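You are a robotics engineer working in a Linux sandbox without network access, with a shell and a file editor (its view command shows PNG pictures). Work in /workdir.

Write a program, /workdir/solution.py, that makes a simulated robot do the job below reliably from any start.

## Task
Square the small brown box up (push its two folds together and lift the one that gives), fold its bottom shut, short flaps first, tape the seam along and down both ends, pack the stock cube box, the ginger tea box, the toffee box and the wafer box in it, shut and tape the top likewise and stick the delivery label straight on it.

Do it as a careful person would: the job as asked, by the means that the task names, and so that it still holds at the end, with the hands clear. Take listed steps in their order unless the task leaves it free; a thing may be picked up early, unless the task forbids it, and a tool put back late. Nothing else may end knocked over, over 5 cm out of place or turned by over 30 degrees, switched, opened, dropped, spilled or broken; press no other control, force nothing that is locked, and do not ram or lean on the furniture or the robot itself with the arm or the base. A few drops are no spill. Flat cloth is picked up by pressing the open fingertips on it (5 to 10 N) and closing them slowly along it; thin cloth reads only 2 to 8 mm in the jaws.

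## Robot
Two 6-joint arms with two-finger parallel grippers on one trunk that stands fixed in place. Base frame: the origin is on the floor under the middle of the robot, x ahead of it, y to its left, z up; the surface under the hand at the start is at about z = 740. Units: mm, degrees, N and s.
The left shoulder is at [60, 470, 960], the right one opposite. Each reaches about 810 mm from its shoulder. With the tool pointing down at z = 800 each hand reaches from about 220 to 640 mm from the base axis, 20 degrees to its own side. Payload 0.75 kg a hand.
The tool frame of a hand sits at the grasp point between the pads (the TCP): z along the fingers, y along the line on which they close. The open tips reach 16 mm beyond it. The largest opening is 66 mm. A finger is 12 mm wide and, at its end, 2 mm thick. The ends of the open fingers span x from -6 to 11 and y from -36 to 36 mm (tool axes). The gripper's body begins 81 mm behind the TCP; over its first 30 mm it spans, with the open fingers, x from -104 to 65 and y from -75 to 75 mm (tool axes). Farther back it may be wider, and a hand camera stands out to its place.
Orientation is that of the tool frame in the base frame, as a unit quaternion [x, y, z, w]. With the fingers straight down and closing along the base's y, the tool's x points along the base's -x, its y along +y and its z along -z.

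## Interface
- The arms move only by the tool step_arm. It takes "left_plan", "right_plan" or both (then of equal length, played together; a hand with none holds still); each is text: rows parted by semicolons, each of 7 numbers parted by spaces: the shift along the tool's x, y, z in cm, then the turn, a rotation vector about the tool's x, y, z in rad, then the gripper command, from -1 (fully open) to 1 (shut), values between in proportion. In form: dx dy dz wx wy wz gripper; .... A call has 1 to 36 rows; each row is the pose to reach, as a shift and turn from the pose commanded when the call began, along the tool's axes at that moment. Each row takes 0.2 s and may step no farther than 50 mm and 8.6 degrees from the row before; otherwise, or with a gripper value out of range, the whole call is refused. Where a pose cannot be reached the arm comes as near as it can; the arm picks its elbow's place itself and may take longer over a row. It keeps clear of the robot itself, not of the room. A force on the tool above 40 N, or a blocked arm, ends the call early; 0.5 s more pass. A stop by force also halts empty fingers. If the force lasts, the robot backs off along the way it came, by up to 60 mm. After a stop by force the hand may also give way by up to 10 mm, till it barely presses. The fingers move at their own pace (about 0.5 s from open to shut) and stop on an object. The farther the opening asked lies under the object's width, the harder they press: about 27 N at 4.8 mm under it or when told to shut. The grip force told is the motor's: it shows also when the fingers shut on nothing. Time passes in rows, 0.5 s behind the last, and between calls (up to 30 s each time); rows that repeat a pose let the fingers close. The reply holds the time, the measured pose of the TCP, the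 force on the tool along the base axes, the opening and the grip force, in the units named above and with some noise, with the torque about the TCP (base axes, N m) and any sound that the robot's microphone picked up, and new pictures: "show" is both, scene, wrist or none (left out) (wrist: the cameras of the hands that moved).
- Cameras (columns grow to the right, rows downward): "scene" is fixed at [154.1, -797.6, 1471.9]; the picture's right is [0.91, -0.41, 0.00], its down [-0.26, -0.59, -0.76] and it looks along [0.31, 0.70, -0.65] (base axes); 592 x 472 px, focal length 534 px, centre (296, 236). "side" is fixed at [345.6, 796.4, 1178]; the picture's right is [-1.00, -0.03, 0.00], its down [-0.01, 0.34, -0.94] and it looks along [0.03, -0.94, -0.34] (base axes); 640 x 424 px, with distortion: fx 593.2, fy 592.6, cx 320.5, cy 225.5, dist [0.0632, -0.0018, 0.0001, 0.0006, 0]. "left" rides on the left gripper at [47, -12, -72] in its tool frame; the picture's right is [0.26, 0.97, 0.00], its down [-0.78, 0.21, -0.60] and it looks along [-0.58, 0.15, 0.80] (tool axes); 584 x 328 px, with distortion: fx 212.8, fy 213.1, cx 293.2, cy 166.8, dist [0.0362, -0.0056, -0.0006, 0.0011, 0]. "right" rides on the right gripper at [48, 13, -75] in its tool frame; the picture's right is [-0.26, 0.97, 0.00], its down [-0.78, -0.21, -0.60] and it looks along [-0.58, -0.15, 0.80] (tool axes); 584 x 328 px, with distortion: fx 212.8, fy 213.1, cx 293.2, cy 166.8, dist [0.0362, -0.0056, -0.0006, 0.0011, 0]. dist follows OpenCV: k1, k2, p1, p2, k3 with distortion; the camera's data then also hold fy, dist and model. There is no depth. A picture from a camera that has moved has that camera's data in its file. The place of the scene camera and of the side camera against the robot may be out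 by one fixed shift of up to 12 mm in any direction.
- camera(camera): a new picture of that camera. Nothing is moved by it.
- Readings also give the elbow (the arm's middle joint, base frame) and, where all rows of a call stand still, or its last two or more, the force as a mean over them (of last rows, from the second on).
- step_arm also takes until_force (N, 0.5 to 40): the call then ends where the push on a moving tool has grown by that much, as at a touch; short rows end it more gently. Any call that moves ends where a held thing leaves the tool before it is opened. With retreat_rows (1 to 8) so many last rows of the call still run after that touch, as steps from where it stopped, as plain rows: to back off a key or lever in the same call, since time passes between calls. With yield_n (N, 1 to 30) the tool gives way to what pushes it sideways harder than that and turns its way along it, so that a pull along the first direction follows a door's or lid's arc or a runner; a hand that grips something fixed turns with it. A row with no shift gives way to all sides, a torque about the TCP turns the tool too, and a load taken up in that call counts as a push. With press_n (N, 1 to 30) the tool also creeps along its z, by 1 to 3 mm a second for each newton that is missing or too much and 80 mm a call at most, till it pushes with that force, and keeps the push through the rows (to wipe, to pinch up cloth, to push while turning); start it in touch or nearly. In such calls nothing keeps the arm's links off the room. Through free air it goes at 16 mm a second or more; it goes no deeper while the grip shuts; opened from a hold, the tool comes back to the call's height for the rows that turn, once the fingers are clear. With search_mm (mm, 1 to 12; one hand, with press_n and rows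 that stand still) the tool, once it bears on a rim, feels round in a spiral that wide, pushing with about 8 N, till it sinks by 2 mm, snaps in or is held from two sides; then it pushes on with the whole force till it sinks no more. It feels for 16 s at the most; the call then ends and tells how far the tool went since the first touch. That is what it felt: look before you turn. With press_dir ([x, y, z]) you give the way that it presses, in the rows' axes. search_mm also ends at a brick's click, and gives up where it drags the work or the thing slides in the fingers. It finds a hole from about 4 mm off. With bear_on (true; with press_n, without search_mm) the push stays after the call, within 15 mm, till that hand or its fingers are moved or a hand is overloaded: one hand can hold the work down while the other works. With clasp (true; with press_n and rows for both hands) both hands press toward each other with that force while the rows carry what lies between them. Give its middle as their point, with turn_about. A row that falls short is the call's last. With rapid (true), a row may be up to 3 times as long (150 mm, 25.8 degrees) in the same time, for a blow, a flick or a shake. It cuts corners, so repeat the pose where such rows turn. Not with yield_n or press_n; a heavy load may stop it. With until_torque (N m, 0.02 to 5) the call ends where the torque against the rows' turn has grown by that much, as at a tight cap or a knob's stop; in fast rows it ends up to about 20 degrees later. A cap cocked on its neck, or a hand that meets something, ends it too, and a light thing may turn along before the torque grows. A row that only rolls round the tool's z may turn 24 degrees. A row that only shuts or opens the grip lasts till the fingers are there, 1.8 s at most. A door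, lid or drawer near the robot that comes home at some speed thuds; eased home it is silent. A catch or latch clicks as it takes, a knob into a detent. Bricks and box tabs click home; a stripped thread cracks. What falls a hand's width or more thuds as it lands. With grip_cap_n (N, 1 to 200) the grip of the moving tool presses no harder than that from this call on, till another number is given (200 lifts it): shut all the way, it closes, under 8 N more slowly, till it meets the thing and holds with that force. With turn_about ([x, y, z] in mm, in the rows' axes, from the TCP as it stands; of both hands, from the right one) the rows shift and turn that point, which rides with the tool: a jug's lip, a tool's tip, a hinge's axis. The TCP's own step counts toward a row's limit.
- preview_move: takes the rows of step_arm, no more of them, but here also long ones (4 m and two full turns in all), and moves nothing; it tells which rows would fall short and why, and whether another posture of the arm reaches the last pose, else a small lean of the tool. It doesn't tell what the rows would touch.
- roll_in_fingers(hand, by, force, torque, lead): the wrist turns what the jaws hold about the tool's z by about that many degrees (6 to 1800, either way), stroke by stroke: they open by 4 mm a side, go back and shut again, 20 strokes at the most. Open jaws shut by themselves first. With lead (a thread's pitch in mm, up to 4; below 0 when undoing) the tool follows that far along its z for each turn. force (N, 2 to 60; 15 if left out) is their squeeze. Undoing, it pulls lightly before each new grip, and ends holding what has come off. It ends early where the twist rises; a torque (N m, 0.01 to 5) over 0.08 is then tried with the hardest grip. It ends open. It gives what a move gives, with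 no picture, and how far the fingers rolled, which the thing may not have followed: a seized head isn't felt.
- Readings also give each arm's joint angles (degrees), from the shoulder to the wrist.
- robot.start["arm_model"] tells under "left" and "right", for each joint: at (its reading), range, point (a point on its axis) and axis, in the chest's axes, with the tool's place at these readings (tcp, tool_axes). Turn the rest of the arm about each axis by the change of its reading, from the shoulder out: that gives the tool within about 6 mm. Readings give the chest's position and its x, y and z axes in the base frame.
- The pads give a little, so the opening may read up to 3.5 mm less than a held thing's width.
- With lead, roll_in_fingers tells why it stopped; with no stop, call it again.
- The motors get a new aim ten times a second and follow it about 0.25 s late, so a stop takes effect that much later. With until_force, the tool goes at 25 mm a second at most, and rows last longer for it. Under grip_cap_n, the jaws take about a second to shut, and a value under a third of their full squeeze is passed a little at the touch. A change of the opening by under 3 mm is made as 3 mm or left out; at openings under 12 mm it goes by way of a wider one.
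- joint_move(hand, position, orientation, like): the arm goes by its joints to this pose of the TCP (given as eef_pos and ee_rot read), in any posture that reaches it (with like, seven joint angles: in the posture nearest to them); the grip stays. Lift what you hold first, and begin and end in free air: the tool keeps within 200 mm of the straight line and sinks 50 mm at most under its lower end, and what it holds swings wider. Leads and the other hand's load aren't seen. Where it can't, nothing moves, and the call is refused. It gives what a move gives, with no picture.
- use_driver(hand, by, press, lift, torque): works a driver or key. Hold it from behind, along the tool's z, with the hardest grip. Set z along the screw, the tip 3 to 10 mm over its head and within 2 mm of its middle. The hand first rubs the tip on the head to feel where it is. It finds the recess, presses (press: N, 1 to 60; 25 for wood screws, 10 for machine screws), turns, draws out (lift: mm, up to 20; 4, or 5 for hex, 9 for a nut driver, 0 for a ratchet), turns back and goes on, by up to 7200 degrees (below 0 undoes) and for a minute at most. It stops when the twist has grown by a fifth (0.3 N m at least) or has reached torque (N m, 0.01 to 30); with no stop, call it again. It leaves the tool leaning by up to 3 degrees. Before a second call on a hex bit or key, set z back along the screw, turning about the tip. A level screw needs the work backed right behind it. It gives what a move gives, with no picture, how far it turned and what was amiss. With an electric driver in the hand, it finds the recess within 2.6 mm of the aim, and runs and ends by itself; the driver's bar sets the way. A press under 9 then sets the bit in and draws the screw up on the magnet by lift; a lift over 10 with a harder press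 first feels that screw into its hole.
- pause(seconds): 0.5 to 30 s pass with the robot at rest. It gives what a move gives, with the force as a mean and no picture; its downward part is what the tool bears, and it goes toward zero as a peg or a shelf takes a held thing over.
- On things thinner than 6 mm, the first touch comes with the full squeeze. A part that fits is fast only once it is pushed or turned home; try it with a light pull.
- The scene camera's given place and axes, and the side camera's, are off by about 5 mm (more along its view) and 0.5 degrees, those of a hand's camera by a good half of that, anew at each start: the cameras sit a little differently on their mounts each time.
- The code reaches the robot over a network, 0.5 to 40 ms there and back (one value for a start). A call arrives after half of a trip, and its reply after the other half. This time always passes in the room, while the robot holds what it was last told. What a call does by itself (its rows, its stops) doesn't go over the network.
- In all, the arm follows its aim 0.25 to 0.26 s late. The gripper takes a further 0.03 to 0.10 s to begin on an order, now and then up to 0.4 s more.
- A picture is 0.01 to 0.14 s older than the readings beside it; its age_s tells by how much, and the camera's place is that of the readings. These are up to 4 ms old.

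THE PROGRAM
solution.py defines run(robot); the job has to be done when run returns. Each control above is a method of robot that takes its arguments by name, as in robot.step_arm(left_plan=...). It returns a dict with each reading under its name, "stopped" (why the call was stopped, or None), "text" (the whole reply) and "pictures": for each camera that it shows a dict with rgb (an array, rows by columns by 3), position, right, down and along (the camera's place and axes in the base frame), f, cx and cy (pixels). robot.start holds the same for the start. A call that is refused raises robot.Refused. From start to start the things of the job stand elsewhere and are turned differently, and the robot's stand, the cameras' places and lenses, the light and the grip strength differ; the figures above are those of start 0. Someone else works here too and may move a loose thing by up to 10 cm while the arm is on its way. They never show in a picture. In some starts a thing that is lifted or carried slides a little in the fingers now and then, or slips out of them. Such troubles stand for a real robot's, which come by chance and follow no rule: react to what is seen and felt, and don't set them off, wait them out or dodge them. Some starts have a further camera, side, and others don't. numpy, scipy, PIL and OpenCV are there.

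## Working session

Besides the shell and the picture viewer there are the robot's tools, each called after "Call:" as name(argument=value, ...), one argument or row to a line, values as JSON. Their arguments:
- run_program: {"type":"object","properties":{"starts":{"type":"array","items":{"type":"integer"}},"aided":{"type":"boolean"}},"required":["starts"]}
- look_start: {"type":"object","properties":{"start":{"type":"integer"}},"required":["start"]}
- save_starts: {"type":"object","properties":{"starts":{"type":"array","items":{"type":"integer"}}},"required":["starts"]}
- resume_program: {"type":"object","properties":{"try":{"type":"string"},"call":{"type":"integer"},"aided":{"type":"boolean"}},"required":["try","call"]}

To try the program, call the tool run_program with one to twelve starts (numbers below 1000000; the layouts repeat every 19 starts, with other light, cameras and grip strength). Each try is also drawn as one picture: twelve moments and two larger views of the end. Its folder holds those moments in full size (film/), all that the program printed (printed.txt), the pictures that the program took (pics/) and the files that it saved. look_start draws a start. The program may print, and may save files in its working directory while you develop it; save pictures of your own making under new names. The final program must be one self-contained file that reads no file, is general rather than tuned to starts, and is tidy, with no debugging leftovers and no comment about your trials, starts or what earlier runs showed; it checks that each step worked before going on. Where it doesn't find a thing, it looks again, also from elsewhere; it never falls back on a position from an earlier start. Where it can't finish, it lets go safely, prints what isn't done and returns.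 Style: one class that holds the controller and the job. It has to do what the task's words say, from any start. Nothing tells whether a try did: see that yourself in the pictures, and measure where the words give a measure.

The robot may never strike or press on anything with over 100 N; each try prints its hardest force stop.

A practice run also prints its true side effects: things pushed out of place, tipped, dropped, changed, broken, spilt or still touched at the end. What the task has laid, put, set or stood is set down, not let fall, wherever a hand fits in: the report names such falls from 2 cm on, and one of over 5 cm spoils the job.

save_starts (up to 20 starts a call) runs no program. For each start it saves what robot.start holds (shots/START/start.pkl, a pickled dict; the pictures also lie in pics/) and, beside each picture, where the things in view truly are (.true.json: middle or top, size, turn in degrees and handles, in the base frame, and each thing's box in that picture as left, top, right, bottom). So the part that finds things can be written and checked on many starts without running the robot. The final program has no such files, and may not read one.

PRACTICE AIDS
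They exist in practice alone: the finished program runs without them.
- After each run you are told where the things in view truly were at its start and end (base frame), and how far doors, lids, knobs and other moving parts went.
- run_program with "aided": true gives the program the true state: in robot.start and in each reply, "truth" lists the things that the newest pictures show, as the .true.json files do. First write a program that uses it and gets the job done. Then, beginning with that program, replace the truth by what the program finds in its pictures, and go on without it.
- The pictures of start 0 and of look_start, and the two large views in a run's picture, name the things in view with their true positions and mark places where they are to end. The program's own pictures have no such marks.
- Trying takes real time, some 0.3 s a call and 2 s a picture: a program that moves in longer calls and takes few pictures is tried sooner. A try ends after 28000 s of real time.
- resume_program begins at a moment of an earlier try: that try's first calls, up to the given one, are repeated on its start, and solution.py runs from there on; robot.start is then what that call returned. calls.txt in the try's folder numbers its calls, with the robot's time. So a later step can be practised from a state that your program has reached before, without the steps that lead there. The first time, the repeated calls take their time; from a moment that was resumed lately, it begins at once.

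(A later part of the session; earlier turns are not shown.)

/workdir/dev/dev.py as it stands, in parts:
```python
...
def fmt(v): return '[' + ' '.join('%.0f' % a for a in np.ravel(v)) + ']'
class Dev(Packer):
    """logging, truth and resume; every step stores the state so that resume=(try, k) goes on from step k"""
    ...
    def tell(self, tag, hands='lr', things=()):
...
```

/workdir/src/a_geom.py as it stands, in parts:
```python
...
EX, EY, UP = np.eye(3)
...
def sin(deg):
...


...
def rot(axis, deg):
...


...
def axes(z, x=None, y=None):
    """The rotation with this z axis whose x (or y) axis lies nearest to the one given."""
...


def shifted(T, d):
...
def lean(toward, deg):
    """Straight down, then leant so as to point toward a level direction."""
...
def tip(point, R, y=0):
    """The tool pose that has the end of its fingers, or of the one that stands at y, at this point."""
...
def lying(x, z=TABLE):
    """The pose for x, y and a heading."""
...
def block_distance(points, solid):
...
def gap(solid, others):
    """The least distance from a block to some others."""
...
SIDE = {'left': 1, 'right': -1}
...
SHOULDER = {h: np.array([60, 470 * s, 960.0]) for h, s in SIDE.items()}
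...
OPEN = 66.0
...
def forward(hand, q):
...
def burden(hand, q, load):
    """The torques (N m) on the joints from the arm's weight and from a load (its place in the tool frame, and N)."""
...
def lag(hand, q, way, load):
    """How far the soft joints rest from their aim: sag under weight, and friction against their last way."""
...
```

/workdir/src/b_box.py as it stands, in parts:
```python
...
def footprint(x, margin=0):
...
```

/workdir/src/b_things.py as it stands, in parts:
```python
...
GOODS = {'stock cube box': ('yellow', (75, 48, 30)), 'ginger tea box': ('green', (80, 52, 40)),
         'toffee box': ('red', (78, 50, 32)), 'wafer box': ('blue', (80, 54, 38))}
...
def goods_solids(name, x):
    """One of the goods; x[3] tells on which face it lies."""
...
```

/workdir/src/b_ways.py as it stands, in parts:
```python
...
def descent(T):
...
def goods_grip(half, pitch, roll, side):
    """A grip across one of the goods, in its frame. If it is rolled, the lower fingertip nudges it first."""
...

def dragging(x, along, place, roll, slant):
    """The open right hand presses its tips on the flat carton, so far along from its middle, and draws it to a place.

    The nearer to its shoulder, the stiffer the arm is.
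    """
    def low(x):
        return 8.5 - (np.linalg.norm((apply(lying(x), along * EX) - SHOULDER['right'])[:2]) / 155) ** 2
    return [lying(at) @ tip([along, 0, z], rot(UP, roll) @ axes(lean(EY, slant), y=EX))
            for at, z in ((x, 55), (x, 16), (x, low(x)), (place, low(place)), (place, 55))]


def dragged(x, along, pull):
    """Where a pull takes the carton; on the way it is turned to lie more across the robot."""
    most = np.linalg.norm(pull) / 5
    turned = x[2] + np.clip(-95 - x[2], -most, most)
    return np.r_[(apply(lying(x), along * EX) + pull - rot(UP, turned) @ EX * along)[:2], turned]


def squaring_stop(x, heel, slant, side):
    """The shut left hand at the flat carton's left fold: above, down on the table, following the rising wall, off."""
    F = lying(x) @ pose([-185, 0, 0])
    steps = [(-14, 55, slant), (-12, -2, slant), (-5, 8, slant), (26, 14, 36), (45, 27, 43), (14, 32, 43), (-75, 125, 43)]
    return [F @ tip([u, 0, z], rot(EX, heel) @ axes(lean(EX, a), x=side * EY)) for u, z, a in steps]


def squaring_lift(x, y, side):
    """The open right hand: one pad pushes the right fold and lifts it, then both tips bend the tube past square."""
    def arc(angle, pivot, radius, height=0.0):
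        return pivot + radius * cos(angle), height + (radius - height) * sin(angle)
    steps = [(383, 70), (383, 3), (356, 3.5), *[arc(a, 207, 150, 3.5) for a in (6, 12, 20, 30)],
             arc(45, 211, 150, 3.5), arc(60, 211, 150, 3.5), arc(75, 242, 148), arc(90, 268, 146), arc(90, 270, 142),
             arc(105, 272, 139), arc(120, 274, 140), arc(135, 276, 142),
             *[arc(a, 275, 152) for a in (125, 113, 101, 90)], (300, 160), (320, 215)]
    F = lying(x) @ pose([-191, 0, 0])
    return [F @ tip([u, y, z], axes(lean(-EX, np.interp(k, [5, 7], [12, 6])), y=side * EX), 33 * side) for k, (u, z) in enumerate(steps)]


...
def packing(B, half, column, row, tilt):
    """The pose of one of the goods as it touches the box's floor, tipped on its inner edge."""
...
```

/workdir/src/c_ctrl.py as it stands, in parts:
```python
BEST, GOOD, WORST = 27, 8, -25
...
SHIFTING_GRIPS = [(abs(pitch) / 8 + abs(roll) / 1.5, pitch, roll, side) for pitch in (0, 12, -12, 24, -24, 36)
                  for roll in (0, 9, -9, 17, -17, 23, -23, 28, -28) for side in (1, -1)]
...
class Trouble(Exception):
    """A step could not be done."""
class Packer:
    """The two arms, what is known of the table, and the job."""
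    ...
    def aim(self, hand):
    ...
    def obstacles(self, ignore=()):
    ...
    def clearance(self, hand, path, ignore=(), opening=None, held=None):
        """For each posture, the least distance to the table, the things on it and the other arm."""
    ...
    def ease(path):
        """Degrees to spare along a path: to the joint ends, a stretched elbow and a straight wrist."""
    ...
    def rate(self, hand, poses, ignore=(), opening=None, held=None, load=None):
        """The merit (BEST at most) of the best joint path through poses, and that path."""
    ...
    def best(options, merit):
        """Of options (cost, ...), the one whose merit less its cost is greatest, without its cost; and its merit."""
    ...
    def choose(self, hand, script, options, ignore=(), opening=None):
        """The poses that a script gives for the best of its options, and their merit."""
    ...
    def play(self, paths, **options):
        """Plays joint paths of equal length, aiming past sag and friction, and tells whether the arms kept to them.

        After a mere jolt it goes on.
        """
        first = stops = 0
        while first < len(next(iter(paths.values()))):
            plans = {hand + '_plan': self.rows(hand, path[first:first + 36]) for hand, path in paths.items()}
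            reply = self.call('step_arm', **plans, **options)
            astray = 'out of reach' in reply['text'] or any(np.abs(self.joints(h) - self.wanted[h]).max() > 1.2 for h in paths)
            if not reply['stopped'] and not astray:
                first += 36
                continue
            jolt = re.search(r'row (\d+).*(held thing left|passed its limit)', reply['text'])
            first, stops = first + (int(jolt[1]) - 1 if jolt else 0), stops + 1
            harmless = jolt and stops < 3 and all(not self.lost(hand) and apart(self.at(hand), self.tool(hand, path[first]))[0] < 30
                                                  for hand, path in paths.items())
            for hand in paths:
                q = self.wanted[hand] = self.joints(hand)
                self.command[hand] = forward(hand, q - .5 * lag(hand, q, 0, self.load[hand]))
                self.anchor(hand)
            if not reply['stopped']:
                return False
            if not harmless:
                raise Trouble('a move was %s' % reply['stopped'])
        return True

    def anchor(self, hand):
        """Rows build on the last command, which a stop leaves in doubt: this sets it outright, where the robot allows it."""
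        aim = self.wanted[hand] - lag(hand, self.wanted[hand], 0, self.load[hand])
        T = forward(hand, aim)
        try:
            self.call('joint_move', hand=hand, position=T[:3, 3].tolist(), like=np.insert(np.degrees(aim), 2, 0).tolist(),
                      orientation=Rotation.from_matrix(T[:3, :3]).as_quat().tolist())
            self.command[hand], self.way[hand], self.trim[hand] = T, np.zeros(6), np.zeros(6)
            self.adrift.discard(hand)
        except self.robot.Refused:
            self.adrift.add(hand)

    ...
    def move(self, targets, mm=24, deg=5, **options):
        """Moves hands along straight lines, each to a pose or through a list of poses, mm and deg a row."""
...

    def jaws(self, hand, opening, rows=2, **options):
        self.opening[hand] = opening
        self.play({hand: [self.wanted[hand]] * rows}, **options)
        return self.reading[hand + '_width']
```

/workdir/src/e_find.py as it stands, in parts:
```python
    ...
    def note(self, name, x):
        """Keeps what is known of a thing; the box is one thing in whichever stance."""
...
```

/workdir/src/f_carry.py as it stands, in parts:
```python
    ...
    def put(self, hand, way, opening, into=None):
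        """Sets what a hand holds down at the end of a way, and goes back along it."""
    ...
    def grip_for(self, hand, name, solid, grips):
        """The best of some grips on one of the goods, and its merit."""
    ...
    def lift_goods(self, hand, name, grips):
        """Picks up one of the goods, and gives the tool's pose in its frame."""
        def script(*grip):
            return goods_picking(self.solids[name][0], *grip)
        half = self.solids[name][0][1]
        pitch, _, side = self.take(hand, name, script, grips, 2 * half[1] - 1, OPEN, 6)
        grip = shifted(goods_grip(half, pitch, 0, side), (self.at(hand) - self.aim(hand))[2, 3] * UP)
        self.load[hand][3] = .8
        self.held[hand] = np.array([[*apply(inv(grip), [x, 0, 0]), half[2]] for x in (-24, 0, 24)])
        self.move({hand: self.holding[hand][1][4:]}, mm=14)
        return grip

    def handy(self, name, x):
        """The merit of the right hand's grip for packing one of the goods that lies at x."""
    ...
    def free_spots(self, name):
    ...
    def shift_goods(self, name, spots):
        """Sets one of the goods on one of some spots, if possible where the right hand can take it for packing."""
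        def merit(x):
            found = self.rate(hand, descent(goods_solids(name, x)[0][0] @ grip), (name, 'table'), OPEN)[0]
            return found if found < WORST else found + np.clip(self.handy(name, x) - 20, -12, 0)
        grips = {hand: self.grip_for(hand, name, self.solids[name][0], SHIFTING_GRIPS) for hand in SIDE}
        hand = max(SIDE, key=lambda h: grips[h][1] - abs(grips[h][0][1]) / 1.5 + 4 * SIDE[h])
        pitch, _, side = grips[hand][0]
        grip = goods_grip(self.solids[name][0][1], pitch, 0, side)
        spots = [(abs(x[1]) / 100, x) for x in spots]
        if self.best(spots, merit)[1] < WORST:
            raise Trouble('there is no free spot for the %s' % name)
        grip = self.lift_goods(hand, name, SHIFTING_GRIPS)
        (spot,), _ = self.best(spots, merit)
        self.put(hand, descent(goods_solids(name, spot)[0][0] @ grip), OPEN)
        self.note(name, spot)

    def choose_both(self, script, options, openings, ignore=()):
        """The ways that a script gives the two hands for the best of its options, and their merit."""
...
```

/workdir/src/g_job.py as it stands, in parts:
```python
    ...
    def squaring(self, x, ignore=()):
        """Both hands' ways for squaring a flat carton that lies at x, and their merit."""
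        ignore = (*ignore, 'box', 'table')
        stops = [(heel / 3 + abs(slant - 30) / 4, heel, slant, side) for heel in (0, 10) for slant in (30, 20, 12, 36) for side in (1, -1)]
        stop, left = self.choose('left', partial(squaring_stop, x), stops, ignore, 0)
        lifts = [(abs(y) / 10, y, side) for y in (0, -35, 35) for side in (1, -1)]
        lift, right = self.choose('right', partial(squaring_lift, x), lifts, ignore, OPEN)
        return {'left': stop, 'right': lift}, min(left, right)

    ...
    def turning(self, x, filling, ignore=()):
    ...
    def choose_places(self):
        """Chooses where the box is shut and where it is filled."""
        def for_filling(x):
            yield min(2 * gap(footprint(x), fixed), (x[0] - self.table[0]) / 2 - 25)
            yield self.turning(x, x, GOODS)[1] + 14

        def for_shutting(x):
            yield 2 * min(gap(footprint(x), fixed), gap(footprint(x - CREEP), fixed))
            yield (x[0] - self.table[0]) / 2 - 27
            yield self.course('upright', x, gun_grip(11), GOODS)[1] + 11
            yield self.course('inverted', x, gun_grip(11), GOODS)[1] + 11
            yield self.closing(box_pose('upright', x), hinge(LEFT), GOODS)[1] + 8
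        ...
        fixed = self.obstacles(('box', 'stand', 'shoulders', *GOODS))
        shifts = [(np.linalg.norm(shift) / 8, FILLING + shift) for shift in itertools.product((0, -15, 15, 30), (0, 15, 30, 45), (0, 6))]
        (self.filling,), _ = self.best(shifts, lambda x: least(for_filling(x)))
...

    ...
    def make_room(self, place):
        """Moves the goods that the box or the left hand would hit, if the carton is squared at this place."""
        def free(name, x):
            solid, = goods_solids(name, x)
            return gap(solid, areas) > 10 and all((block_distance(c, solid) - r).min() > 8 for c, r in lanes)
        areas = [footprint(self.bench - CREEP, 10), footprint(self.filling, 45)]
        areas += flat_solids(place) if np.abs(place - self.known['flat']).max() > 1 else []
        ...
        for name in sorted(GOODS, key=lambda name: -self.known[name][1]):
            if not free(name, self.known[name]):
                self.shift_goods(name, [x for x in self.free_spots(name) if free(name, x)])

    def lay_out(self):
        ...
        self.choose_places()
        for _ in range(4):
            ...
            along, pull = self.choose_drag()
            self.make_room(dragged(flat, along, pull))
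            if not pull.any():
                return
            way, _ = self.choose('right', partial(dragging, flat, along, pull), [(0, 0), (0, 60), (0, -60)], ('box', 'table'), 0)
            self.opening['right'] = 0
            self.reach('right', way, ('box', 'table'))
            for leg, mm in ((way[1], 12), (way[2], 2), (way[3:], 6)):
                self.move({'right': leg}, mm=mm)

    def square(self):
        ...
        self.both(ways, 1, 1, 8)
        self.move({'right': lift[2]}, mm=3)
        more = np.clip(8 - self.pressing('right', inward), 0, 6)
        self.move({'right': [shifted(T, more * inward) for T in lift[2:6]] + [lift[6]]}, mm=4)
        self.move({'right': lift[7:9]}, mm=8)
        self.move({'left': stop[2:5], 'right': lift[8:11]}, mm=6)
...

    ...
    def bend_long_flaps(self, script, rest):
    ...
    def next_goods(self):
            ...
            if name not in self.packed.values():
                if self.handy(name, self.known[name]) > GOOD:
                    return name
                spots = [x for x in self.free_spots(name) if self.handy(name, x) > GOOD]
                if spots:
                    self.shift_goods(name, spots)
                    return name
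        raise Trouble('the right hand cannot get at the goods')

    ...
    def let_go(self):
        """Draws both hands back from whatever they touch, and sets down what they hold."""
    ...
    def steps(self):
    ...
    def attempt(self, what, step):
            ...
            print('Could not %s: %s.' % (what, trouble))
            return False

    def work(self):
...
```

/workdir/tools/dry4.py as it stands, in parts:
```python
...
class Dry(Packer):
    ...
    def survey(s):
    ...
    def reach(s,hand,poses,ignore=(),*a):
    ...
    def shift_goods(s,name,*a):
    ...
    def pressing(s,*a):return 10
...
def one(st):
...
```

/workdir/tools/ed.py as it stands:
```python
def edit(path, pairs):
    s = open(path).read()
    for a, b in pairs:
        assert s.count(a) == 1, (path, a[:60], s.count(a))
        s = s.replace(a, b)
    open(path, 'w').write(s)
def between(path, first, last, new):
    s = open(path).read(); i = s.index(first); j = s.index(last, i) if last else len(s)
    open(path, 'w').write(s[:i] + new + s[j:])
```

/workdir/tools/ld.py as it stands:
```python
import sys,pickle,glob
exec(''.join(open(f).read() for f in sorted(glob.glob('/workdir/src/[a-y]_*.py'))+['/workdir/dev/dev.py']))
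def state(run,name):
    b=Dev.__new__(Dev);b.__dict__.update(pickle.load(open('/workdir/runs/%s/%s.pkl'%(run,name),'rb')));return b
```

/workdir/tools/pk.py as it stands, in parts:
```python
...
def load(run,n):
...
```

```bash
cd /workdir && python3 - <<'E'
exec(open('tools/ed.py').read())
between('src/b_ways.py','def dragging(','def dragged(','''def dragging(x, along, place, roll, slant):
    """The open right hand presses its tips on the flat carton, so far along from its middle, and draws it to a place."""
    return [lying(at) @ tip([along, 0, z], rot(UP, roll) @ axes(lean(EX, slant), y=EY))
            for at, z in ((x, 55), (x, 14), (place, 14), (place, 55))]


''')
edit('src/b_ways.py',[('''    """The shut left hand at the flat carton's left fold: above, down on the table, following the rising wall, off."""
''','''    """The shut left hand at the flat carton's left fold: above, down on the table, following the rising wall, off.

    At first the finger overhangs the fold: pushed by its upper edge, the carton buckles open.
    """
'''),('(-12, -2, slant), (-5, 8, slant)','(-12, -1, slant), (-5, 8, 26)'),
('(383, 3), (356, 3.5), *[arc(a, 207, 150, 3.5) for a in (6, 12, 20, 30)]','(383, 4.5), (356, 4.5), *[arc(a, 207, 150, 4.5) for a in (6, 12, 20, 30)]'),
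('[5, 7], [12, 6]','[5, 7], [10, 6]')])
edit('src/g_job.py',[("abs(slant - 30) / 4, heel, slant, side) for heel in (0, 10) for slant in (30, 20, 12, 36)","abs(slant - 13) / 2, heel, slant, side) for heel in (0, 10) for slant in (13, 9, 17)"),
("""            way, _ = self.choose('right', partial(dragging, flat, along, pull), [(0, 0), (0, 60), (0, -60)], ('box', 'table'), 0)
            self.opening['right'] = 0
            self.reach('right', way, ('box', 'table'))
            for leg, mm in ((way[1], 12), (way[2], 2), (way[3:], 6)):
                self.move({'right': leg}, mm=mm)
""","""            options = [(abs(sin(roll)) * 4, roll, slant) for roll in range(0, 360, 45) for slant in (6, -6)]
            way, _ = self.choose('right', partial(dragging, flat, along, place), options, ('box', 'table'), OPEN)
            self.opening['right'] = OPEN
            self.reach('right', way, ('box', 'table'))
            self.move({'right': way[1]}, mm=12)
            self.move({'right': [shifted(way[2], -self.bear('right', 11) * UP), way[3]]}, mm=6)
"""),
("""            self.make_room(dragged(flat, along, pull))
""","""            place = dragged(flat, along, pull)
            self.make_room(place)
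"""),
("""        self.move({'right': lift[2]}, mm=3)
        more = np.clip(8 - self.pressing('right', inward), 0, 6)
        self.move({'right': [shifted(T, more * inward) for T in lift[2:6]] + [lift[6]]}, mm=4)
""","""        higher = 3 * UP * (self.reading['right_contact_force'][2] > 7)
        self.move({'right': [shifted(T, higher) for T in lift[1:3]]}, mm=3)
        harder = inward * np.clip(7 - self.pressing('right', inward), 0, 6)
        self.move({'right': [shifted(T, higher + harder) for T in lift[2:6]] + [lift[6]]}, mm=4)
"""),
("""        def free(name, x):
            solid, = goods_solids(name, x)
            return gap(solid, areas) > 10 and all((block_distance(c, solid) - r).min() > 8 for c, r in lanes)
""","""        def free(name, x, margin):
            solid, = goods_solids(name, x)
            return gap(solid, areas) > margin and all((block_distance(c, solid) - r).min() > margin for c, r in lanes)
"""),
("""            if not free(name, self.known[name]):
                self.shift_goods(name, [x for x in self.free_spots(name) if free(name, x)])
""","""            if not free(name, self.known[name], 6):
                self.shift_goods(name, [x for x in self.free_spots(name) if free(name, x, 20)])
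""")])
edit('src/c_ctrl.py',[("""                self.command[hand] = forward(hand, q - .5 * lag(hand, q, 0, self.load[hand]))
                self.anchor(hand)
""","""                self.command[hand] = forward(hand, q - .5 * lag(hand, q, 0, self.load[hand]))
                self.way[hand], self.trim[hand] = np.zeros(6), np.zeros(6)
            for hand in SIDE:
                self.anchor(hand)
"""),
("""        aim = self.wanted[hand] - lag(hand, self.wanted[hand], 0, self.load[hand])
        T =""","""        aim = self.wanted[hand] + self.trim[hand] - lag(hand, self.wanted[hand], self.way[hand], self.load[hand])
        T ="""),
("            self.command[hand], self.way[hand], self.trim[hand] = T, np.zeros(6), np.zeros(6)\n","            self.command[hand] = T\n"),
("""    def jaws(self""","""    def bear(self, hand, force):
        \"\"\"Lowers a hand until it bears down with this force, and gives how far. Near its shoulder the arm is stiffer.\"\"\"
        step = max(1.2, (np.linalg.norm((self.aim(hand)[:3, 3] - SHOULDER[hand])[:2]) / 300) ** 2)
        for count in range(1, 16):
            self.move({hand: shifted(self.aim(hand), -step * UP)})
            if self.reading[hand + '_contact_force'][2] > force:
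                return count * step
        raise Trouble('the %s hand finds nothing to bear on' % hand)

    def jaws(self""")])
between('src/f_carry.py','        def merit(x):\n            found = self.rate(hand, descent','        self.put(hand, descent(goods_solids(name, spot)','''        def spot_for(hand, grip):
            def merit(x):
                way = descent(goods_solids(name, x)[0][0] @ grip)
                found = self.rate(hand, way, (name, 'table'), OPEN, load=GOODS_LOAD)[0]
                return found if found < WORST else found + np.clip(self.handy(name, x) - 20, -12, 0)
            return self.best([(abs(x[1]) / 100, x) for x in spots], merit)
        solid, = self.solids[name]
        grips = {hand: self.grip_for(hand, name, solid, SHIFTING_GRIPS) for hand in SIDE}
        merits = {hand: min(merit - abs(roll) / 1.5, spot_for(hand, goods_grip(solid[1], pitch, 0, side))[1]) + 4 * SIDE[hand]
                  for hand, ((pitch, roll, side), merit) in grips.items() if merit > WORST}
        if max(merits.values(), default=WORST) < WORST + 8:
            raise Trouble('there is no free spot for the %s' % name)
        hand = max(merits, key=merits.get)
        grip = self.lift_goods(hand, name, SHIFTING_GRIPS)
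        (spot,), _ = spot_for(hand, grip)
''')
edit('src/f_carry.py',[("        self.load[hand][3] = .8\n","        self.load[hand] = GOODS_LOAD\n")])
E
grep -n "^GOODS" -A5 src/b_things.py; cat tools/dry4.py
```

```text
7:GOODS = {'stock cube box': ('yellow', (75, 48, 30)), 'ginger tea box': ('green', (80, 52, 40)),
8-         'toffee box': ('red', (78, 50, 32)), 'wafer box': ('blue', (80, 54, 38))}
9-FACES = ([0, 1, 2], [0, 2, 1], [1, 2, 0])
10-GUN_HEIGHT, FEEDER_HEIGHT = 769, 815.3
11-ROLLER = np.array([141, -49, 0.])
12-
# dry4.py starts...: the whole job, kinematic only
import sys,os
os.environ['OMP_NUM_THREADS']=os.environ['OPENBLAS_NUM_THREADS']='1'
exec(open('/workdir/tools/ld.py').read())
LAY=pickle.load(open('/workdir/tools/layouts.pkl','rb'))
class Dry(Packer):
    def __init__(s,st):
        class R:
            class Refused(Exception):pass
            start=pickle.load(open('/workdir/shots/%d/start.pkl'%st,'rb'))
        Packer.__init__(s,R);s.st=st;s.out=[];s.n=0;s.pics=0
    def call(s,control,**a):
        r=dict(s.reading);r['text']='clock';r['stopped']=None;n=0;s.n+=1;s.heard='rip snap'
        for h in SIDE:
            r[h+'_joint angles']=np.insert(np.degrees(s.wanted[h]),2,0)
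            if h+'_plan' in a:
                f=sys._getframe(4);r[h+'_width']=s.opening[h] or (f.f_locals['width'] if f.f_code.co_name=='take' else r[h+'_width'] if h in s.holding else 2.4)
                A=np.array([[0]*7]+[[float(v) for v in x.split()] for x in a[h+'_plan'].split(';')]);n=len(A)
                Rr=Rotation.from_rotvec(A[:,3:6]);d=np.linalg.norm(np.diff(A[:,:3],axis=0),axis=1).max()*10;t=np.degrees((Rr[:-1].inv()*Rr[1:]).magnitude()).max()
                if d>50 or t>8.6: s.out.append('STEP %s %.0f %.1f %s'%(h,d,t,f.f_code.co_name))
        r['clock']+=.2*n+.3;s.reading=r;return r
    def play(s,paths,**o):
        for h,p in paths.items():
            if len(paths)==1:
                g=s.arm_gap(h,np.array(p)).min()
                if g<float(os.environ.get('G',-9)):s.out.append('ARMS %s %.0f'%(s.caller(),g))
            ig=('box','table','arm',sys._getframe(2).f_locals.get('name'),sys._getframe(3).f_locals.get('name'));c=s.clearance(h,np.array(p),ig,max(s.opening[h],s.reading[h+'_width']*(h in s.holding))).min()
            if c<0 and not s.caller().startswith('peel'):s.out.append('HIT %s %s %.0f'%(s.caller(),min((n for n in s.solids if n not in ig),key=lambda n:s.clearance(h,np.array(p),[m for m in s.solids if m!=n]+['table','arm']).min())[:6],c))
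        return Packer.play(s,paths,**o)
    def caller(s):
        f=sys._getframe(2)
        while f.f_code.co_name in('move','together','both','reach','travel','jaws','settle'):f=f.f_back
        return '%s:%d'%(f.f_code.co_name,f.f_lineno)
    def survey(s):
        for n,x in LAY[s.st].items(): s.note(n,x)
        s.table={9:(250,490),0:(245,435),16:(300,335),18:(245,400),2:(215,395),6:(222,390),13:(210,340),15:(210,400)}.get(s.st,(210,440))
    def picture(s,h):
        s.pics+=1;return dict(hand=h,joints=s.joints(h))
    def spot(s,v,name,*a,**k):return [s.known[name]]
    def fit(s,views,name,guesses):return s.known[name],True
    def taped(s,end):
        try:Packer.taped(s,end)
        except KeyError:return sys._getframe(1).f_code.co_name!='turn_over'
    def sliding(s,*a):
        if len(a)==3 and sys._getframe(2).f_code.co_name!='fold_in':s.out.append('slide-'+sys._getframe(2).f_code.co_name)
        return Packer.sliding(s,*a)
    def log(s,*a):pass
    def search(s,v,m,g,st):return g[0]
    def cover(s,*a):return 0
    def unmoved(s,*a):s.pics+=1;return True
    def see_gun(s):s.pics+=1
    def reach(s,hand,poses,ignore=(),*a):
        m,p=s.rate(hand,poses,ignore,*a)
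        if m<float(os.environ.get('M',5)):s.out.append('%s %s m%.0f'%(s.caller(),hand[0],m)+('(e%.0f c%.0f)'%(s.ease(p),s.clearance(hand,p,(*ignore,'arm'),*a).min()) if p is not None else ''))
        Packer.reach(s,hand,poses,ignore,*a)
    def shift_goods(s,name,*a):
        Packer.shift_goods(s,name,*a);sys._getframe(1).f_code.co_name=='make_room' and s.out.append('%s->%s'%(name[:3],fmt(s.known[name][:2])))
    def take(s,h,name,*a):
        o=Packer.take(s,h,name,*a)
        if (o[:2]!=[15,76] if name=='tape gun' else o[1] or abs(o[0])>24):s.out.append('%s %s%s'%(h[0],name[:3],o))
        return o
    def choose_places(s):
        p=Packer.choose_places(s)
        if np.abs(s.bench-BENCH).max():s.out.append('bench '+fmt(s.bench))
        if np.abs(s.filling-FILLING).max():s.out.append('fill '+fmt(s.filling))
    def choose_drag(s):
        a,p=Packer.choose_drag(s)
        if p.any():s.after=dragged(s.known['flat'],a,p);s.out.append('drag %d %s->%s'%(a,fmt(p[:2]),fmt(s.after)))
        return a,p
    def see(s,h,name,*a,**k):
        if name=='flat' and hasattr(s,'after'):s.note('flat',s.after)
        return Packer.see(s,h,name,*a,**k)
    def pressing(s,*a):return 10
    def travel(s,h,g):
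        t=s.reading['clock'];c=time.process_time();Packer.travel(s,h,g)
        if s.load[h][:3].any() and os.environ.get('T'):s.out.append('gun %.0fs cpu%.1f'%(s.reading['clock']-t,time.process_time()-c))
if os.path.exists('/workdir/tools/dry_more.py'):exec(open('/workdir/tools/dry_more.py').read())
def one(st):
    b=Dry(st);t0=time.process_time()
    for k,(what,step) in enumerate(b.steps()):
        try: step()
        except Trouble as e:
            b.out.append('ERR %s: %s %s'%(what,e,['%s:%d'%(f.name,f.lineno) for f in traceback.extract_tb(sys.exc_info()[2])][1:4]));break
    if list(b.packed.values())!=list(GOODS):b.out.append('order '+''.join(n[0] for n in b.packed.values()))
    return '%d t%d n%d p%d cpu%d | '%(st,b.reading['clock'],b.n,b.pics,time.process_time()-t0)+'; '.join(dict.fromkeys(b.out))
if __name__=='__main__':
    import multiprocessing as mp
    with mp.Pool(os.cpu_count()) as P:
        for r in P.imap(one,[int(a) for a in sys.argv[1:]] or range(19)):print(r,flush=True)
```

```bash
cd /workdir && python3 - <<'E'
exec(open('tools/ed.py').read())
edit('src/b_things.py',[("FACES = (","GOODS_LOAD = np.array([0, 0, 0, .8])\nFACES = (")])
edit('tools/dry4.py',[("    def pressing(s,*a):return 10\n","    def pressing(s,*a):return 10\n    def bear(s,h,f):s.move({h:shifted(s.aim(h),-10*UP)});return 10\n")])
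E
time python3 tools/dry4.py 2>&1 | cut -c1-330
```

```text
0 t1122 n360 p75 cpu21 | bench [355 -130 -34]; drag -130 [0 70]->[465 -221 -66]; tof->[508 80]; slide-turn_over
1 t1076 n335 p70 cpu16 | bench [355 -130 -34]; slide-turn_over
2 t1115 n351 p73 cpu17 | bench [355 -130 -34]; drag 130 [0 40]->[341 -226 -104]; sto->[265 80]; slide-turn_over; r waf[24, 28, -1]
3 t1105 n345 p72 cpu21 | bench [355 -130 -34]; fill [355 -220 0]; slide-turn_over; l sto[12, -9, -1]
4 t1105 n348 p72 cpu26 | bench [345 -130 -37]; fill [370 -205 0]; slide-turn_over
5 t1080 n340 p72 cpu19 | bench [355 -130 -34]; fill [355 -220 0]; sto->[310 80]; slide-turn_over
6 t1178 n379 p77 cpu22 | bench [355 -130 -37]; drag 130 [49 49]->[344 -205 -101]; sto->[445 160]; tof->[490 280]; slide-turn_over
7 t1066 n331 p70 cpu16 | bench [355 -130 -34]; slide-turn_over
8 t1171 n379 p78 cpu21 | bench [355 -130 -34]; l tof[0, 9, 1]; tof->[400 80]; sto->[490 280]; slide-turn_over; slide-peel
9 t1081 n343 p72 cpu16 | bench [355 -130 -34]; sto->[288 80]; slide-turn_over
10 t1065 n329 p70 cpu20 | bench [355 -130 -34]; fill [370 -220 0]; slide-turn_over
11 t397 n122 p25 cpu19 | bench [355 -130 -34]; fill [400 -190 6]; drag 0 [-40 0]->[337 -166 -99]; gin->[490 320]; r tap[11, 76, 0, 0]; slide-turn_over; turn_over:1542 r m-51(e5 c-10); ERR turn it over: the right hand cannot get at its work ['turn_over:1542', 'together:1375', 'reach:55']; order 
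12 t1067 n332 p70 cpu16 | bench [355 -130 -34]; fill [370 -220 0]; sto->[265 80]; slide-turn_over
13 t1143 n363 p75 cpu20 | bench [355 -130 -34]; drag 0 [-49 49]->[343 -258 -95]; l tof[-24, -9, 1]; tof->[445 40]; sto->[400 160]; slide-turn_over
14 t1095 n346 p72 cpu26 | bench [355 -130 -34]; fill [355 -205 0]; slide-turn_over; l tof[24, 9, -1]
15 t1129 n363 p75 cpu18 | bench [355 -130 -34]; fill [370 -220 0]; drag -130 [40 0]->[310 -267 -84]; sto->[265 80]; tof->[490 120]; slide-turn_over
16 t457 n128 p26 cpu34 | bench [385 -130 -34]; fill [400 -235 6]; fold:1613 r m-0(e2 c143); slide-turn_over; ERR pack the first of the goods: there is no free spot for the stock cube box ['pack:1592', 'next_goods:1582', 'shift_goods:57']; order 
17 t1110 n361 p75 cpu20 | bench [355 -130 -34]; drag 130 [-49 49]->[341 -141 -110]; tof->[310 240]; sto->[490 280]; slide-turn_over
18 t1053 n329 p70 cpu16 | bench [355 -130 -34]; sto->[283 80]; slide-turn_over
real	3m21.816s
user	6m33.042s
sys	0m0.953s
```

```bash
cd /workdir && python3 - <<'E'
exec(open('tools/ed.py').read())
between('src/f_carry.py','        merits = {hand: min(','        grip = self.lift_goods(hand, name, SHIFTING_GRIPS)','''        merits = {hand: merit - abs(roll) / 1.5 + 4 * SIDE[hand] for hand, ((pitch, roll, side), merit) in grips.items()
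                  if merit > WORST and spot_for(hand, goods_grip(solid[1], pitch, 0, side))[1] > -12}
        if not merits:
            raise Trouble('there is no free spot for the %s' % name)
        hand = max(merits, key=merits.get)
''')
E
cat > /tmp/t11.py <<'E'
exec(open('/workdir/tools/dry4.py').read().split("def one(")[0])
b=Dry(11)
for w,s in b.steps()[:4]: s()
print({n:fmt(x) for n,x in b.known.items()})
for x in (b.bench,b.filling):
    ways,m=b.turning(x,b.filling); print(m)
    for h in SIDE:
        mm,p=b.rate(h,ways[h],('box',),OPEN if h=='right' else 0)
        if p is not None: print(h,mm,{n:round(b.clearance(h,p,[m for m in b.solids if m!=n]+['table','arm']).min()) for n in b.solids})
E
python3 /tmp/t11.py; python3 tools/dry4.py 16
```

```text
{'flat': '[337 -166 -99]', 'stock cube box': '[231 85 1 0]', 'ginger tea box': '[490 320 -165 0]', 'toffee box': '[330 294 -62 0]', 'wafer box': '[295 193 -5 0]', 'feeder': '[482 155 29]', 'tape gun': '[346 -496 3]', 'leaflet': '[662 -268 6]', 'tube': '[336 -170 -9 13 0 0 0 0]', 'inverted': '[355 -120 -29 9 90 90 90 90]'}
-999
-52.51083038031533
left 19.046033761010747 {'stand': 85, 'shoulders': 139, 'box': -22, 'stock cube box': 53, 'toffee box': 123, 'wafer box': 57, 'feeder': 30, 'leaflet': 191, 'ginger tea box': 168, 'tape gun': 308}
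right -52.51083038031533 {'stand': 134, 'shoulders': 138, 'box': 26, 'stock cube box': 346, 'toffee box': 517, 'wafer box': 432, 'feeder': 346, 'leaflet': 196, 'ginger tea box': 543, 'tape gun': -10}
16 t457 n128 p26 cpu34 | bench [385 -130 -34]; fill [400 -235 6]; fold:1613 r m-0(e2 c143); slide-turn_over; ERR pack the first of the goods: there is no free spot for the stock cube box ['pack:1592', 'next_goods:1582', 'shift_goods:57']; order 
```

```bash
cd /workdir && grep -n "def clasping" -B2 -A36 src/b_ways.py; grep -n "FILLING" src/b_box.py; cat > /tmp/t11.py <<'E'
exec(open('/workdir/tools/dry4.py').read().split("def one(")[0])
b=Dry(11);b.survey()
fixed = b.obstacles(('box', 'stand', 'shoulders', *GOODS))
for x in itertools.product((355,370,400),(-205,-175,-160,-145),(0,6)):
    x=np.array(x,float)
    ways,m=b.turning(x,x,GOODS); s='%s m%.0f gap %.0f'%(fmt(x),m,gap(footprint(x),fixed))
    for h in SIDE:
        mm,p=b.rate(h,ways[h],('box',*GOODS),OPEN if h=='right' else 0)
        if p is not None: 
            c={n:round(b.clearance(h,p,[m for m in b.solids if m!=n]+['table','arm']).min()) for n in b.solids if n not in ('box',*GOODS)};n=min(c,key=c.get)
            s+=' | %s %.0f e%.0f tq%.1f %s %d'%(h,mm,b.ease(p),burden(h,p,np.zeros(4))[:,1].max(),n,c[n])
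    print(s)
E
python3 /tmp/t11.py
```

```text
140-
141-
142:def clasping(hand, B, E, z, along, pitch):
143-    """An open hand lies against a long wall, its large camera up, and goes with the box from B to E."""
144-    steps = [(B, 35, 25), (B, 10, 0), (B, -2, 0), (pose(E[:3, 3], between(B, E, .3)[:3, :3]), -2, 0), (E, -2, 0), (E, 14, 0),
145-             (E, 34, 60)]
146-    return [F @ tip([along, SIDE[hand] * (78.5 + away), z + up], axes(lean(-SIDE[hand] * EY, 90 - pitch), x=-UP))
147-            for F, away, up in steps]
148-
149-
150-def turning_over(hand, B, E, turn, roll):
151-    """One hand's part in turning the box over from B to E: the right holds with spread fingers, the shut left is a pivot."""
152-    def at(F, angle, away):
153-        point, inward = [0, SIDE[hand] * (78.5 + away), -22], -SIDE[hand] * EY
154-        R = axes(lean(inward, 90 - 9 * cos(angle)), x=rot(EY, -turn * roll) @ UP) if hand == 'right' else \
155-            rot(EY, -turn * angle) @ axes(lean(inward, 82), x=rot(EY, turn * (angle - roll)) @ -UP)
156-        return F @ pose(R=rot(EY, turn * angle)) @ tip(point, R)
157-    high = [pose([*between(B, E, .5)[:2, 3], 942], between(B, E, .6 + k / 30)[:3, :3]) for k in range(13)]
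158-    return [at(B, 0, away) for away in (28, 8, -6.5)] + [at(F, 15 * k, -6.5) for k, F in enumerate(high)] \
159-        + [at(shifted(E, z * UP), 180, away) for z, away in ((20, -6.5), (0, -6.5), (0, 12), (45, 34))]
160-
161-
162-def spreading(hand, B):
163-    """An open hand hooks over a long flap and bends it outward."""
164-    inward = -SIDE[hand] * EY
165-    return [B @ tip(apply(hinge(2 - SIDE[hand], a), [0, 0, 77]) + 14 * lean(inward, 68) + 6 * lean(inward, 158) + z * UP,
166-                    axes(lean(inward, 50), x=-UP))
167-            for a, z in ((0, 40), (0, 4), (-3, -6), (-20, -6), (-40, -4), (-58, -3), (-35, 5), (-20, 50))]
168-
169-
170-def raising(hand, B, start):
171-    """An open hand pushes a long flap that leans outward by start nearly upright: farther, it would bar the short ones."""
172-    return [B @ tip(apply(hinge(2 - SIDE[hand], a), [-away, 0, 55]), axes(lean(-SIDE[hand] * EY, 70), x=-UP))
173-            for a, away in ((start - 5, 30), (start, 4), (-8, 4), (9, 4), (-12, 35))]
174-
175-
176-def packing(B, half, column, row, tilt):
177-    """The pose of one of the goods as it touches the box's floor, tipped on its inner edge."""
178-    edge = pose([52.5 * column, row * (68 - 2 * half[1]), -45], rot(EX, row * tilt))
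8:BENCH, FILLING = np.array([355., -130, -31]), np.array([370., -235, 0])
[355 -205 0] m-156 gap 143 | left 19 e9 tq10.1 feeder 36 | right -156 e14 tq6.4 tape gun -33
[355 -205 6] m-225 gap 145 | left 21 e11 tq9.9 feeder 38 | right -225 e7 tq6.7 tape gun -45
[355 -175 0] m-38 gap 173 | left 22 e12 tq9.7 feeder 13 | right -38 e14 tq6.5 tape gun -10
[355 -175 6] m-113 gap 172 | left 24 e14 tq9.5 feeder 22 | right -113 e19 tq6.8 tape gun -24
[355 -160 0] m16 gap 168 | left 17 e13 tq9.5 feeder 6 | right 16 e14 tq6.5 tape gun 3
[355 -160 6] m-50 gap 158 | left 25 e15 tq9.3 feeder 16 | right -50 e20 tq6.9 tape gun -12
[355 -145 0] m24 gap 153 | left 24 e14 tq9.3 feeder 33 | right 24 e15 tq6.6 tape gun 16
[355 -145 6] m14 gap 143 | left 25 e16 tq9.1 feeder 11 | right 14 e20 tq6.9 tape gun 1
[370 -205 0] m-204 gap 144 | left 18 e8 tq10.2 feeder 35 | right -204 e17 tq6.6 tape gun -43
[370 -205 6] m-220 gap 143 | left 20 e10 tq10.1 feeder 48 | right -220 e0 tq6.9 tape gun -40
[370 -175 0] m-37 gap 161 | left -37 e5 tq9.8 feeder -7 | right -140 e5 tq6.6 tape gun -28
[370 -175 6] m-85 gap 167 | left 23 e12 tq9.7 feeder 24 | right -85 e1 tq7.0 tape gun -13
[370 -160 0] m-16 gap 159 | left 15 e12 tq9.6 feeder 5 | right -16 e17 tq6.7 tape gun -5
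[370 -160 6] m-17 gap 156 | left 24 e14 tq9.5 feeder 14 | right -17 e1 tq7.0 tape gun 0
[370 -145 0] m21 gap 153 | left 23 e13 tq9.5 feeder 19 | right 21 e17 tq6.8 tape gun 7
[370 -145 6] m12 gap 141 | left 18 e15 tq9.2 feeder 5 | right 12 e10 tq7.1 tape gun 4
[400 -205 0] m-196 gap 134 | left 14 e4 tq10.6 feeder 14 | right -196 e1 tq7.0 tape gun -35
[400 -205 6] m-78 gap 140 | left 17 e7 tq10.4 feeder 39 | right -78 e5 tq7.4 tape gun -15
[400 -175 0] m-87 gap 131 | left -87 e0 tq10.1 feeder -13 | right -110 e10 tq7.1 tape gun -23
[400 -175 6] m2 gap 137 | left 20 e10 tq10.0 feeder 20 | right 2 e5 tq7.4 tape gun 1
[400 -160 0] m-24 gap 129 | left 1 e9 tq10.1 feeder 0 | right -24 e1 tq7.1 tape gun -1
[400 -160 6] m17 gap 136 | left 21 e12 tq9.7 feeder 24 | right 17 e15 tq7.6 tape gun 4
[400 -145 0] m-1 gap 128 | left -1 e11 tq9.8 feeder -1 | right 12 e10 tq7.2 tape gun 4
[400 -145 6] m23 gap 135 | left 23 e13 tq9.5 feeder 21 | right 23 e15 tq7.6 tape gun 17
```

```bash
cd /workdir && python3 - <<'E'
exec(open('tools/ed.py').read())
edit('src/g_job.py',[("(0, 15, 30, 45), (0, 6))]","range(0, 91, 15), (0, 6))]")])
E
cat > /tmp/t11.py <<'E'
exec(open('/workdir/tools/dry4.py').read().split("def one(")[0])
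b=Dry(16)
for w,s in b.steps()[:5]: s()
b.bend_long_flaps(spreading,-25)
print({n:fmt(x) for n,x in b.known.items()})
name='stock cube box';solid,=b.solids[name]
spots=[x for x in b.free_spots(name) if b.handy(name,x)>GOOD];print(len(spots),[fmt(x) for x in spots][:12])
for n in GOODS:print(n,b.handy(n,b.known[n]))
for h in SIDE:
    g,m=b.grip_for(h,name,solid,SHIFTING_GRIPS);print(h,g,m)
    if g:
        grip=goods_grip(solid[1],g[0],0,g[2])
        print(sorted([round(b.rate(h,descent(goods_solids(name,x)[0][0]@grip),(name,'table'),OPEN,load=GOODS_LOAD)[0]) for x in spots])[-5:])
E
python3 /tmp/t11.py & python3 tools/dry4.py 11; wait
```

```text
11 t1108 n352 p73 cpu33 | bench [355 -130 -34]; fill [355 -160 0]; drag 0 [-40 0]->[337 -166 -99]; gin->[490 320]; r tap[11, 76, 0, 0]; slide-turn_over
{'flat': '[397 -246 -81]', 'stock cube box': '[573 -47 -34 0]', 'ginger tea box': '[416 98 -3 0]', 'toffee box': '[485 173 -11 0]', 'wafer box': '[441 8 174 0]', 'feeder': '[642 94 1]', 'tape gun': '[575 -647 26]', 'leaflet': '[773 -264 12]', 'tube': '[397 -250 9 13 0 0 0 0]', 'inverted': '[400 -235 6 9 90 90 90 90]', 'upright': '[400 -235 6 0 0 -25 0 -25]'}
8 ['[338 -40 -165 0]', '[338 -40 -75 0]', '[338 -40 -30 0]', '[338 -40 15 0]', '[338 -40 105 0]', '[338 -40 150 0]', '[338 0 -75 0]', '[338 0 105 0]']
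stock cube box -999
ginger tea box -999
toffee box -999
wafer box 16.748339103470972
left [0, 0, 1] -999
[16, 17, 17, 18, 25]
right [36, 28, 1] 3.44912303415456
[-158, -144, -133, -97, -18]
```

```bash
cd /workdir && python3 - <<'E'
exec(open('tools/ed.py').read())
edit('src/f_carry.py',[("""            raise Trouble('there is no free spot for the %s' % name)
        hand = max""","""            return False
        hand = max"""),("        self.note(name, spot)\n","        self.note(name, spot)\n        return True\n"),
('''"""Sets one of the goods on one of some spots, if possible where the right hand can take it for packing."""''','''"""Sets one of the goods on one of some spots, best where the right hand can take it, and tells whether it could."""''')])
edit('src/g_job.py',[("""                if self.handy(name, self.known[name]) > GOOD:
                    return name
                spots = [x for x in self.free_spots(name) if self.handy(name, x) > GOOD]
                if spots:
                    self.shift_goods(name, spots)
                    return name
""","""                if self.handy(name, self.known[name]) > GOOD or \\
                        self.shift_goods(name, [x for x in self.free_spots(name) if self.handy(name, x) > GOOD]):
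                    return name
"""),
("""            if not free(name, self.known[name], 6):
                self.shift_goods(name, [x for x in self.free_spots(name) if free(name, x, 20)])
""","""            if not free(name, self.known[name], 9):
                if not any(self.shift_goods(name, [x for x in self.free_spots(name) if free(name, x, m)]) for m in (22, 12)):
                    raise Trouble('there is no free spot for the %s' % name)
""")])
edit('tools/dry4.py',[("Packer.shift_goods(s,name,*a);sys._getframe(1).f_code.co_name=='make_room' and s.out.append('%s->%s'%(name[:3],fmt(s.known[name][:2])))","ok=Packer.shift_goods(s,name,*a);sys._getframe(1).f_code.co_name!='next_goods' and s.out.append('%s->%s'%(name[:3],ok and fmt(s.known[name][:2])));return ok")])
E
python3 tools/dry4.py 16 8 | cut -c1-300
cat > exp/e44.py <<'E'
def run(robot):
    b = Dev(robot, last=1, once=True); b.work()
    b.let_go()
    for k in range(3):
        b.anchor('right'); b.tell('idle', 'l')
E
./mk2.sh exp/e44.py
```

```text
16 t1170 n368 p75 cpu46 | bench [385 -130 -34]; fill [400 -235 6]; waf->[383 200]; fold:1612 r m-0(e2 c143); slide-turn_over; r sto[36, 28, 1]; take_gun:1709 r m0(e13 c9)
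8 t1171 n379 p78 cpu23 | bench [355 -130 -34]; l tof[0, 9, 1]; tof->[400 120]; sto->[490 280]; slide-turn_over; slide-peel
```

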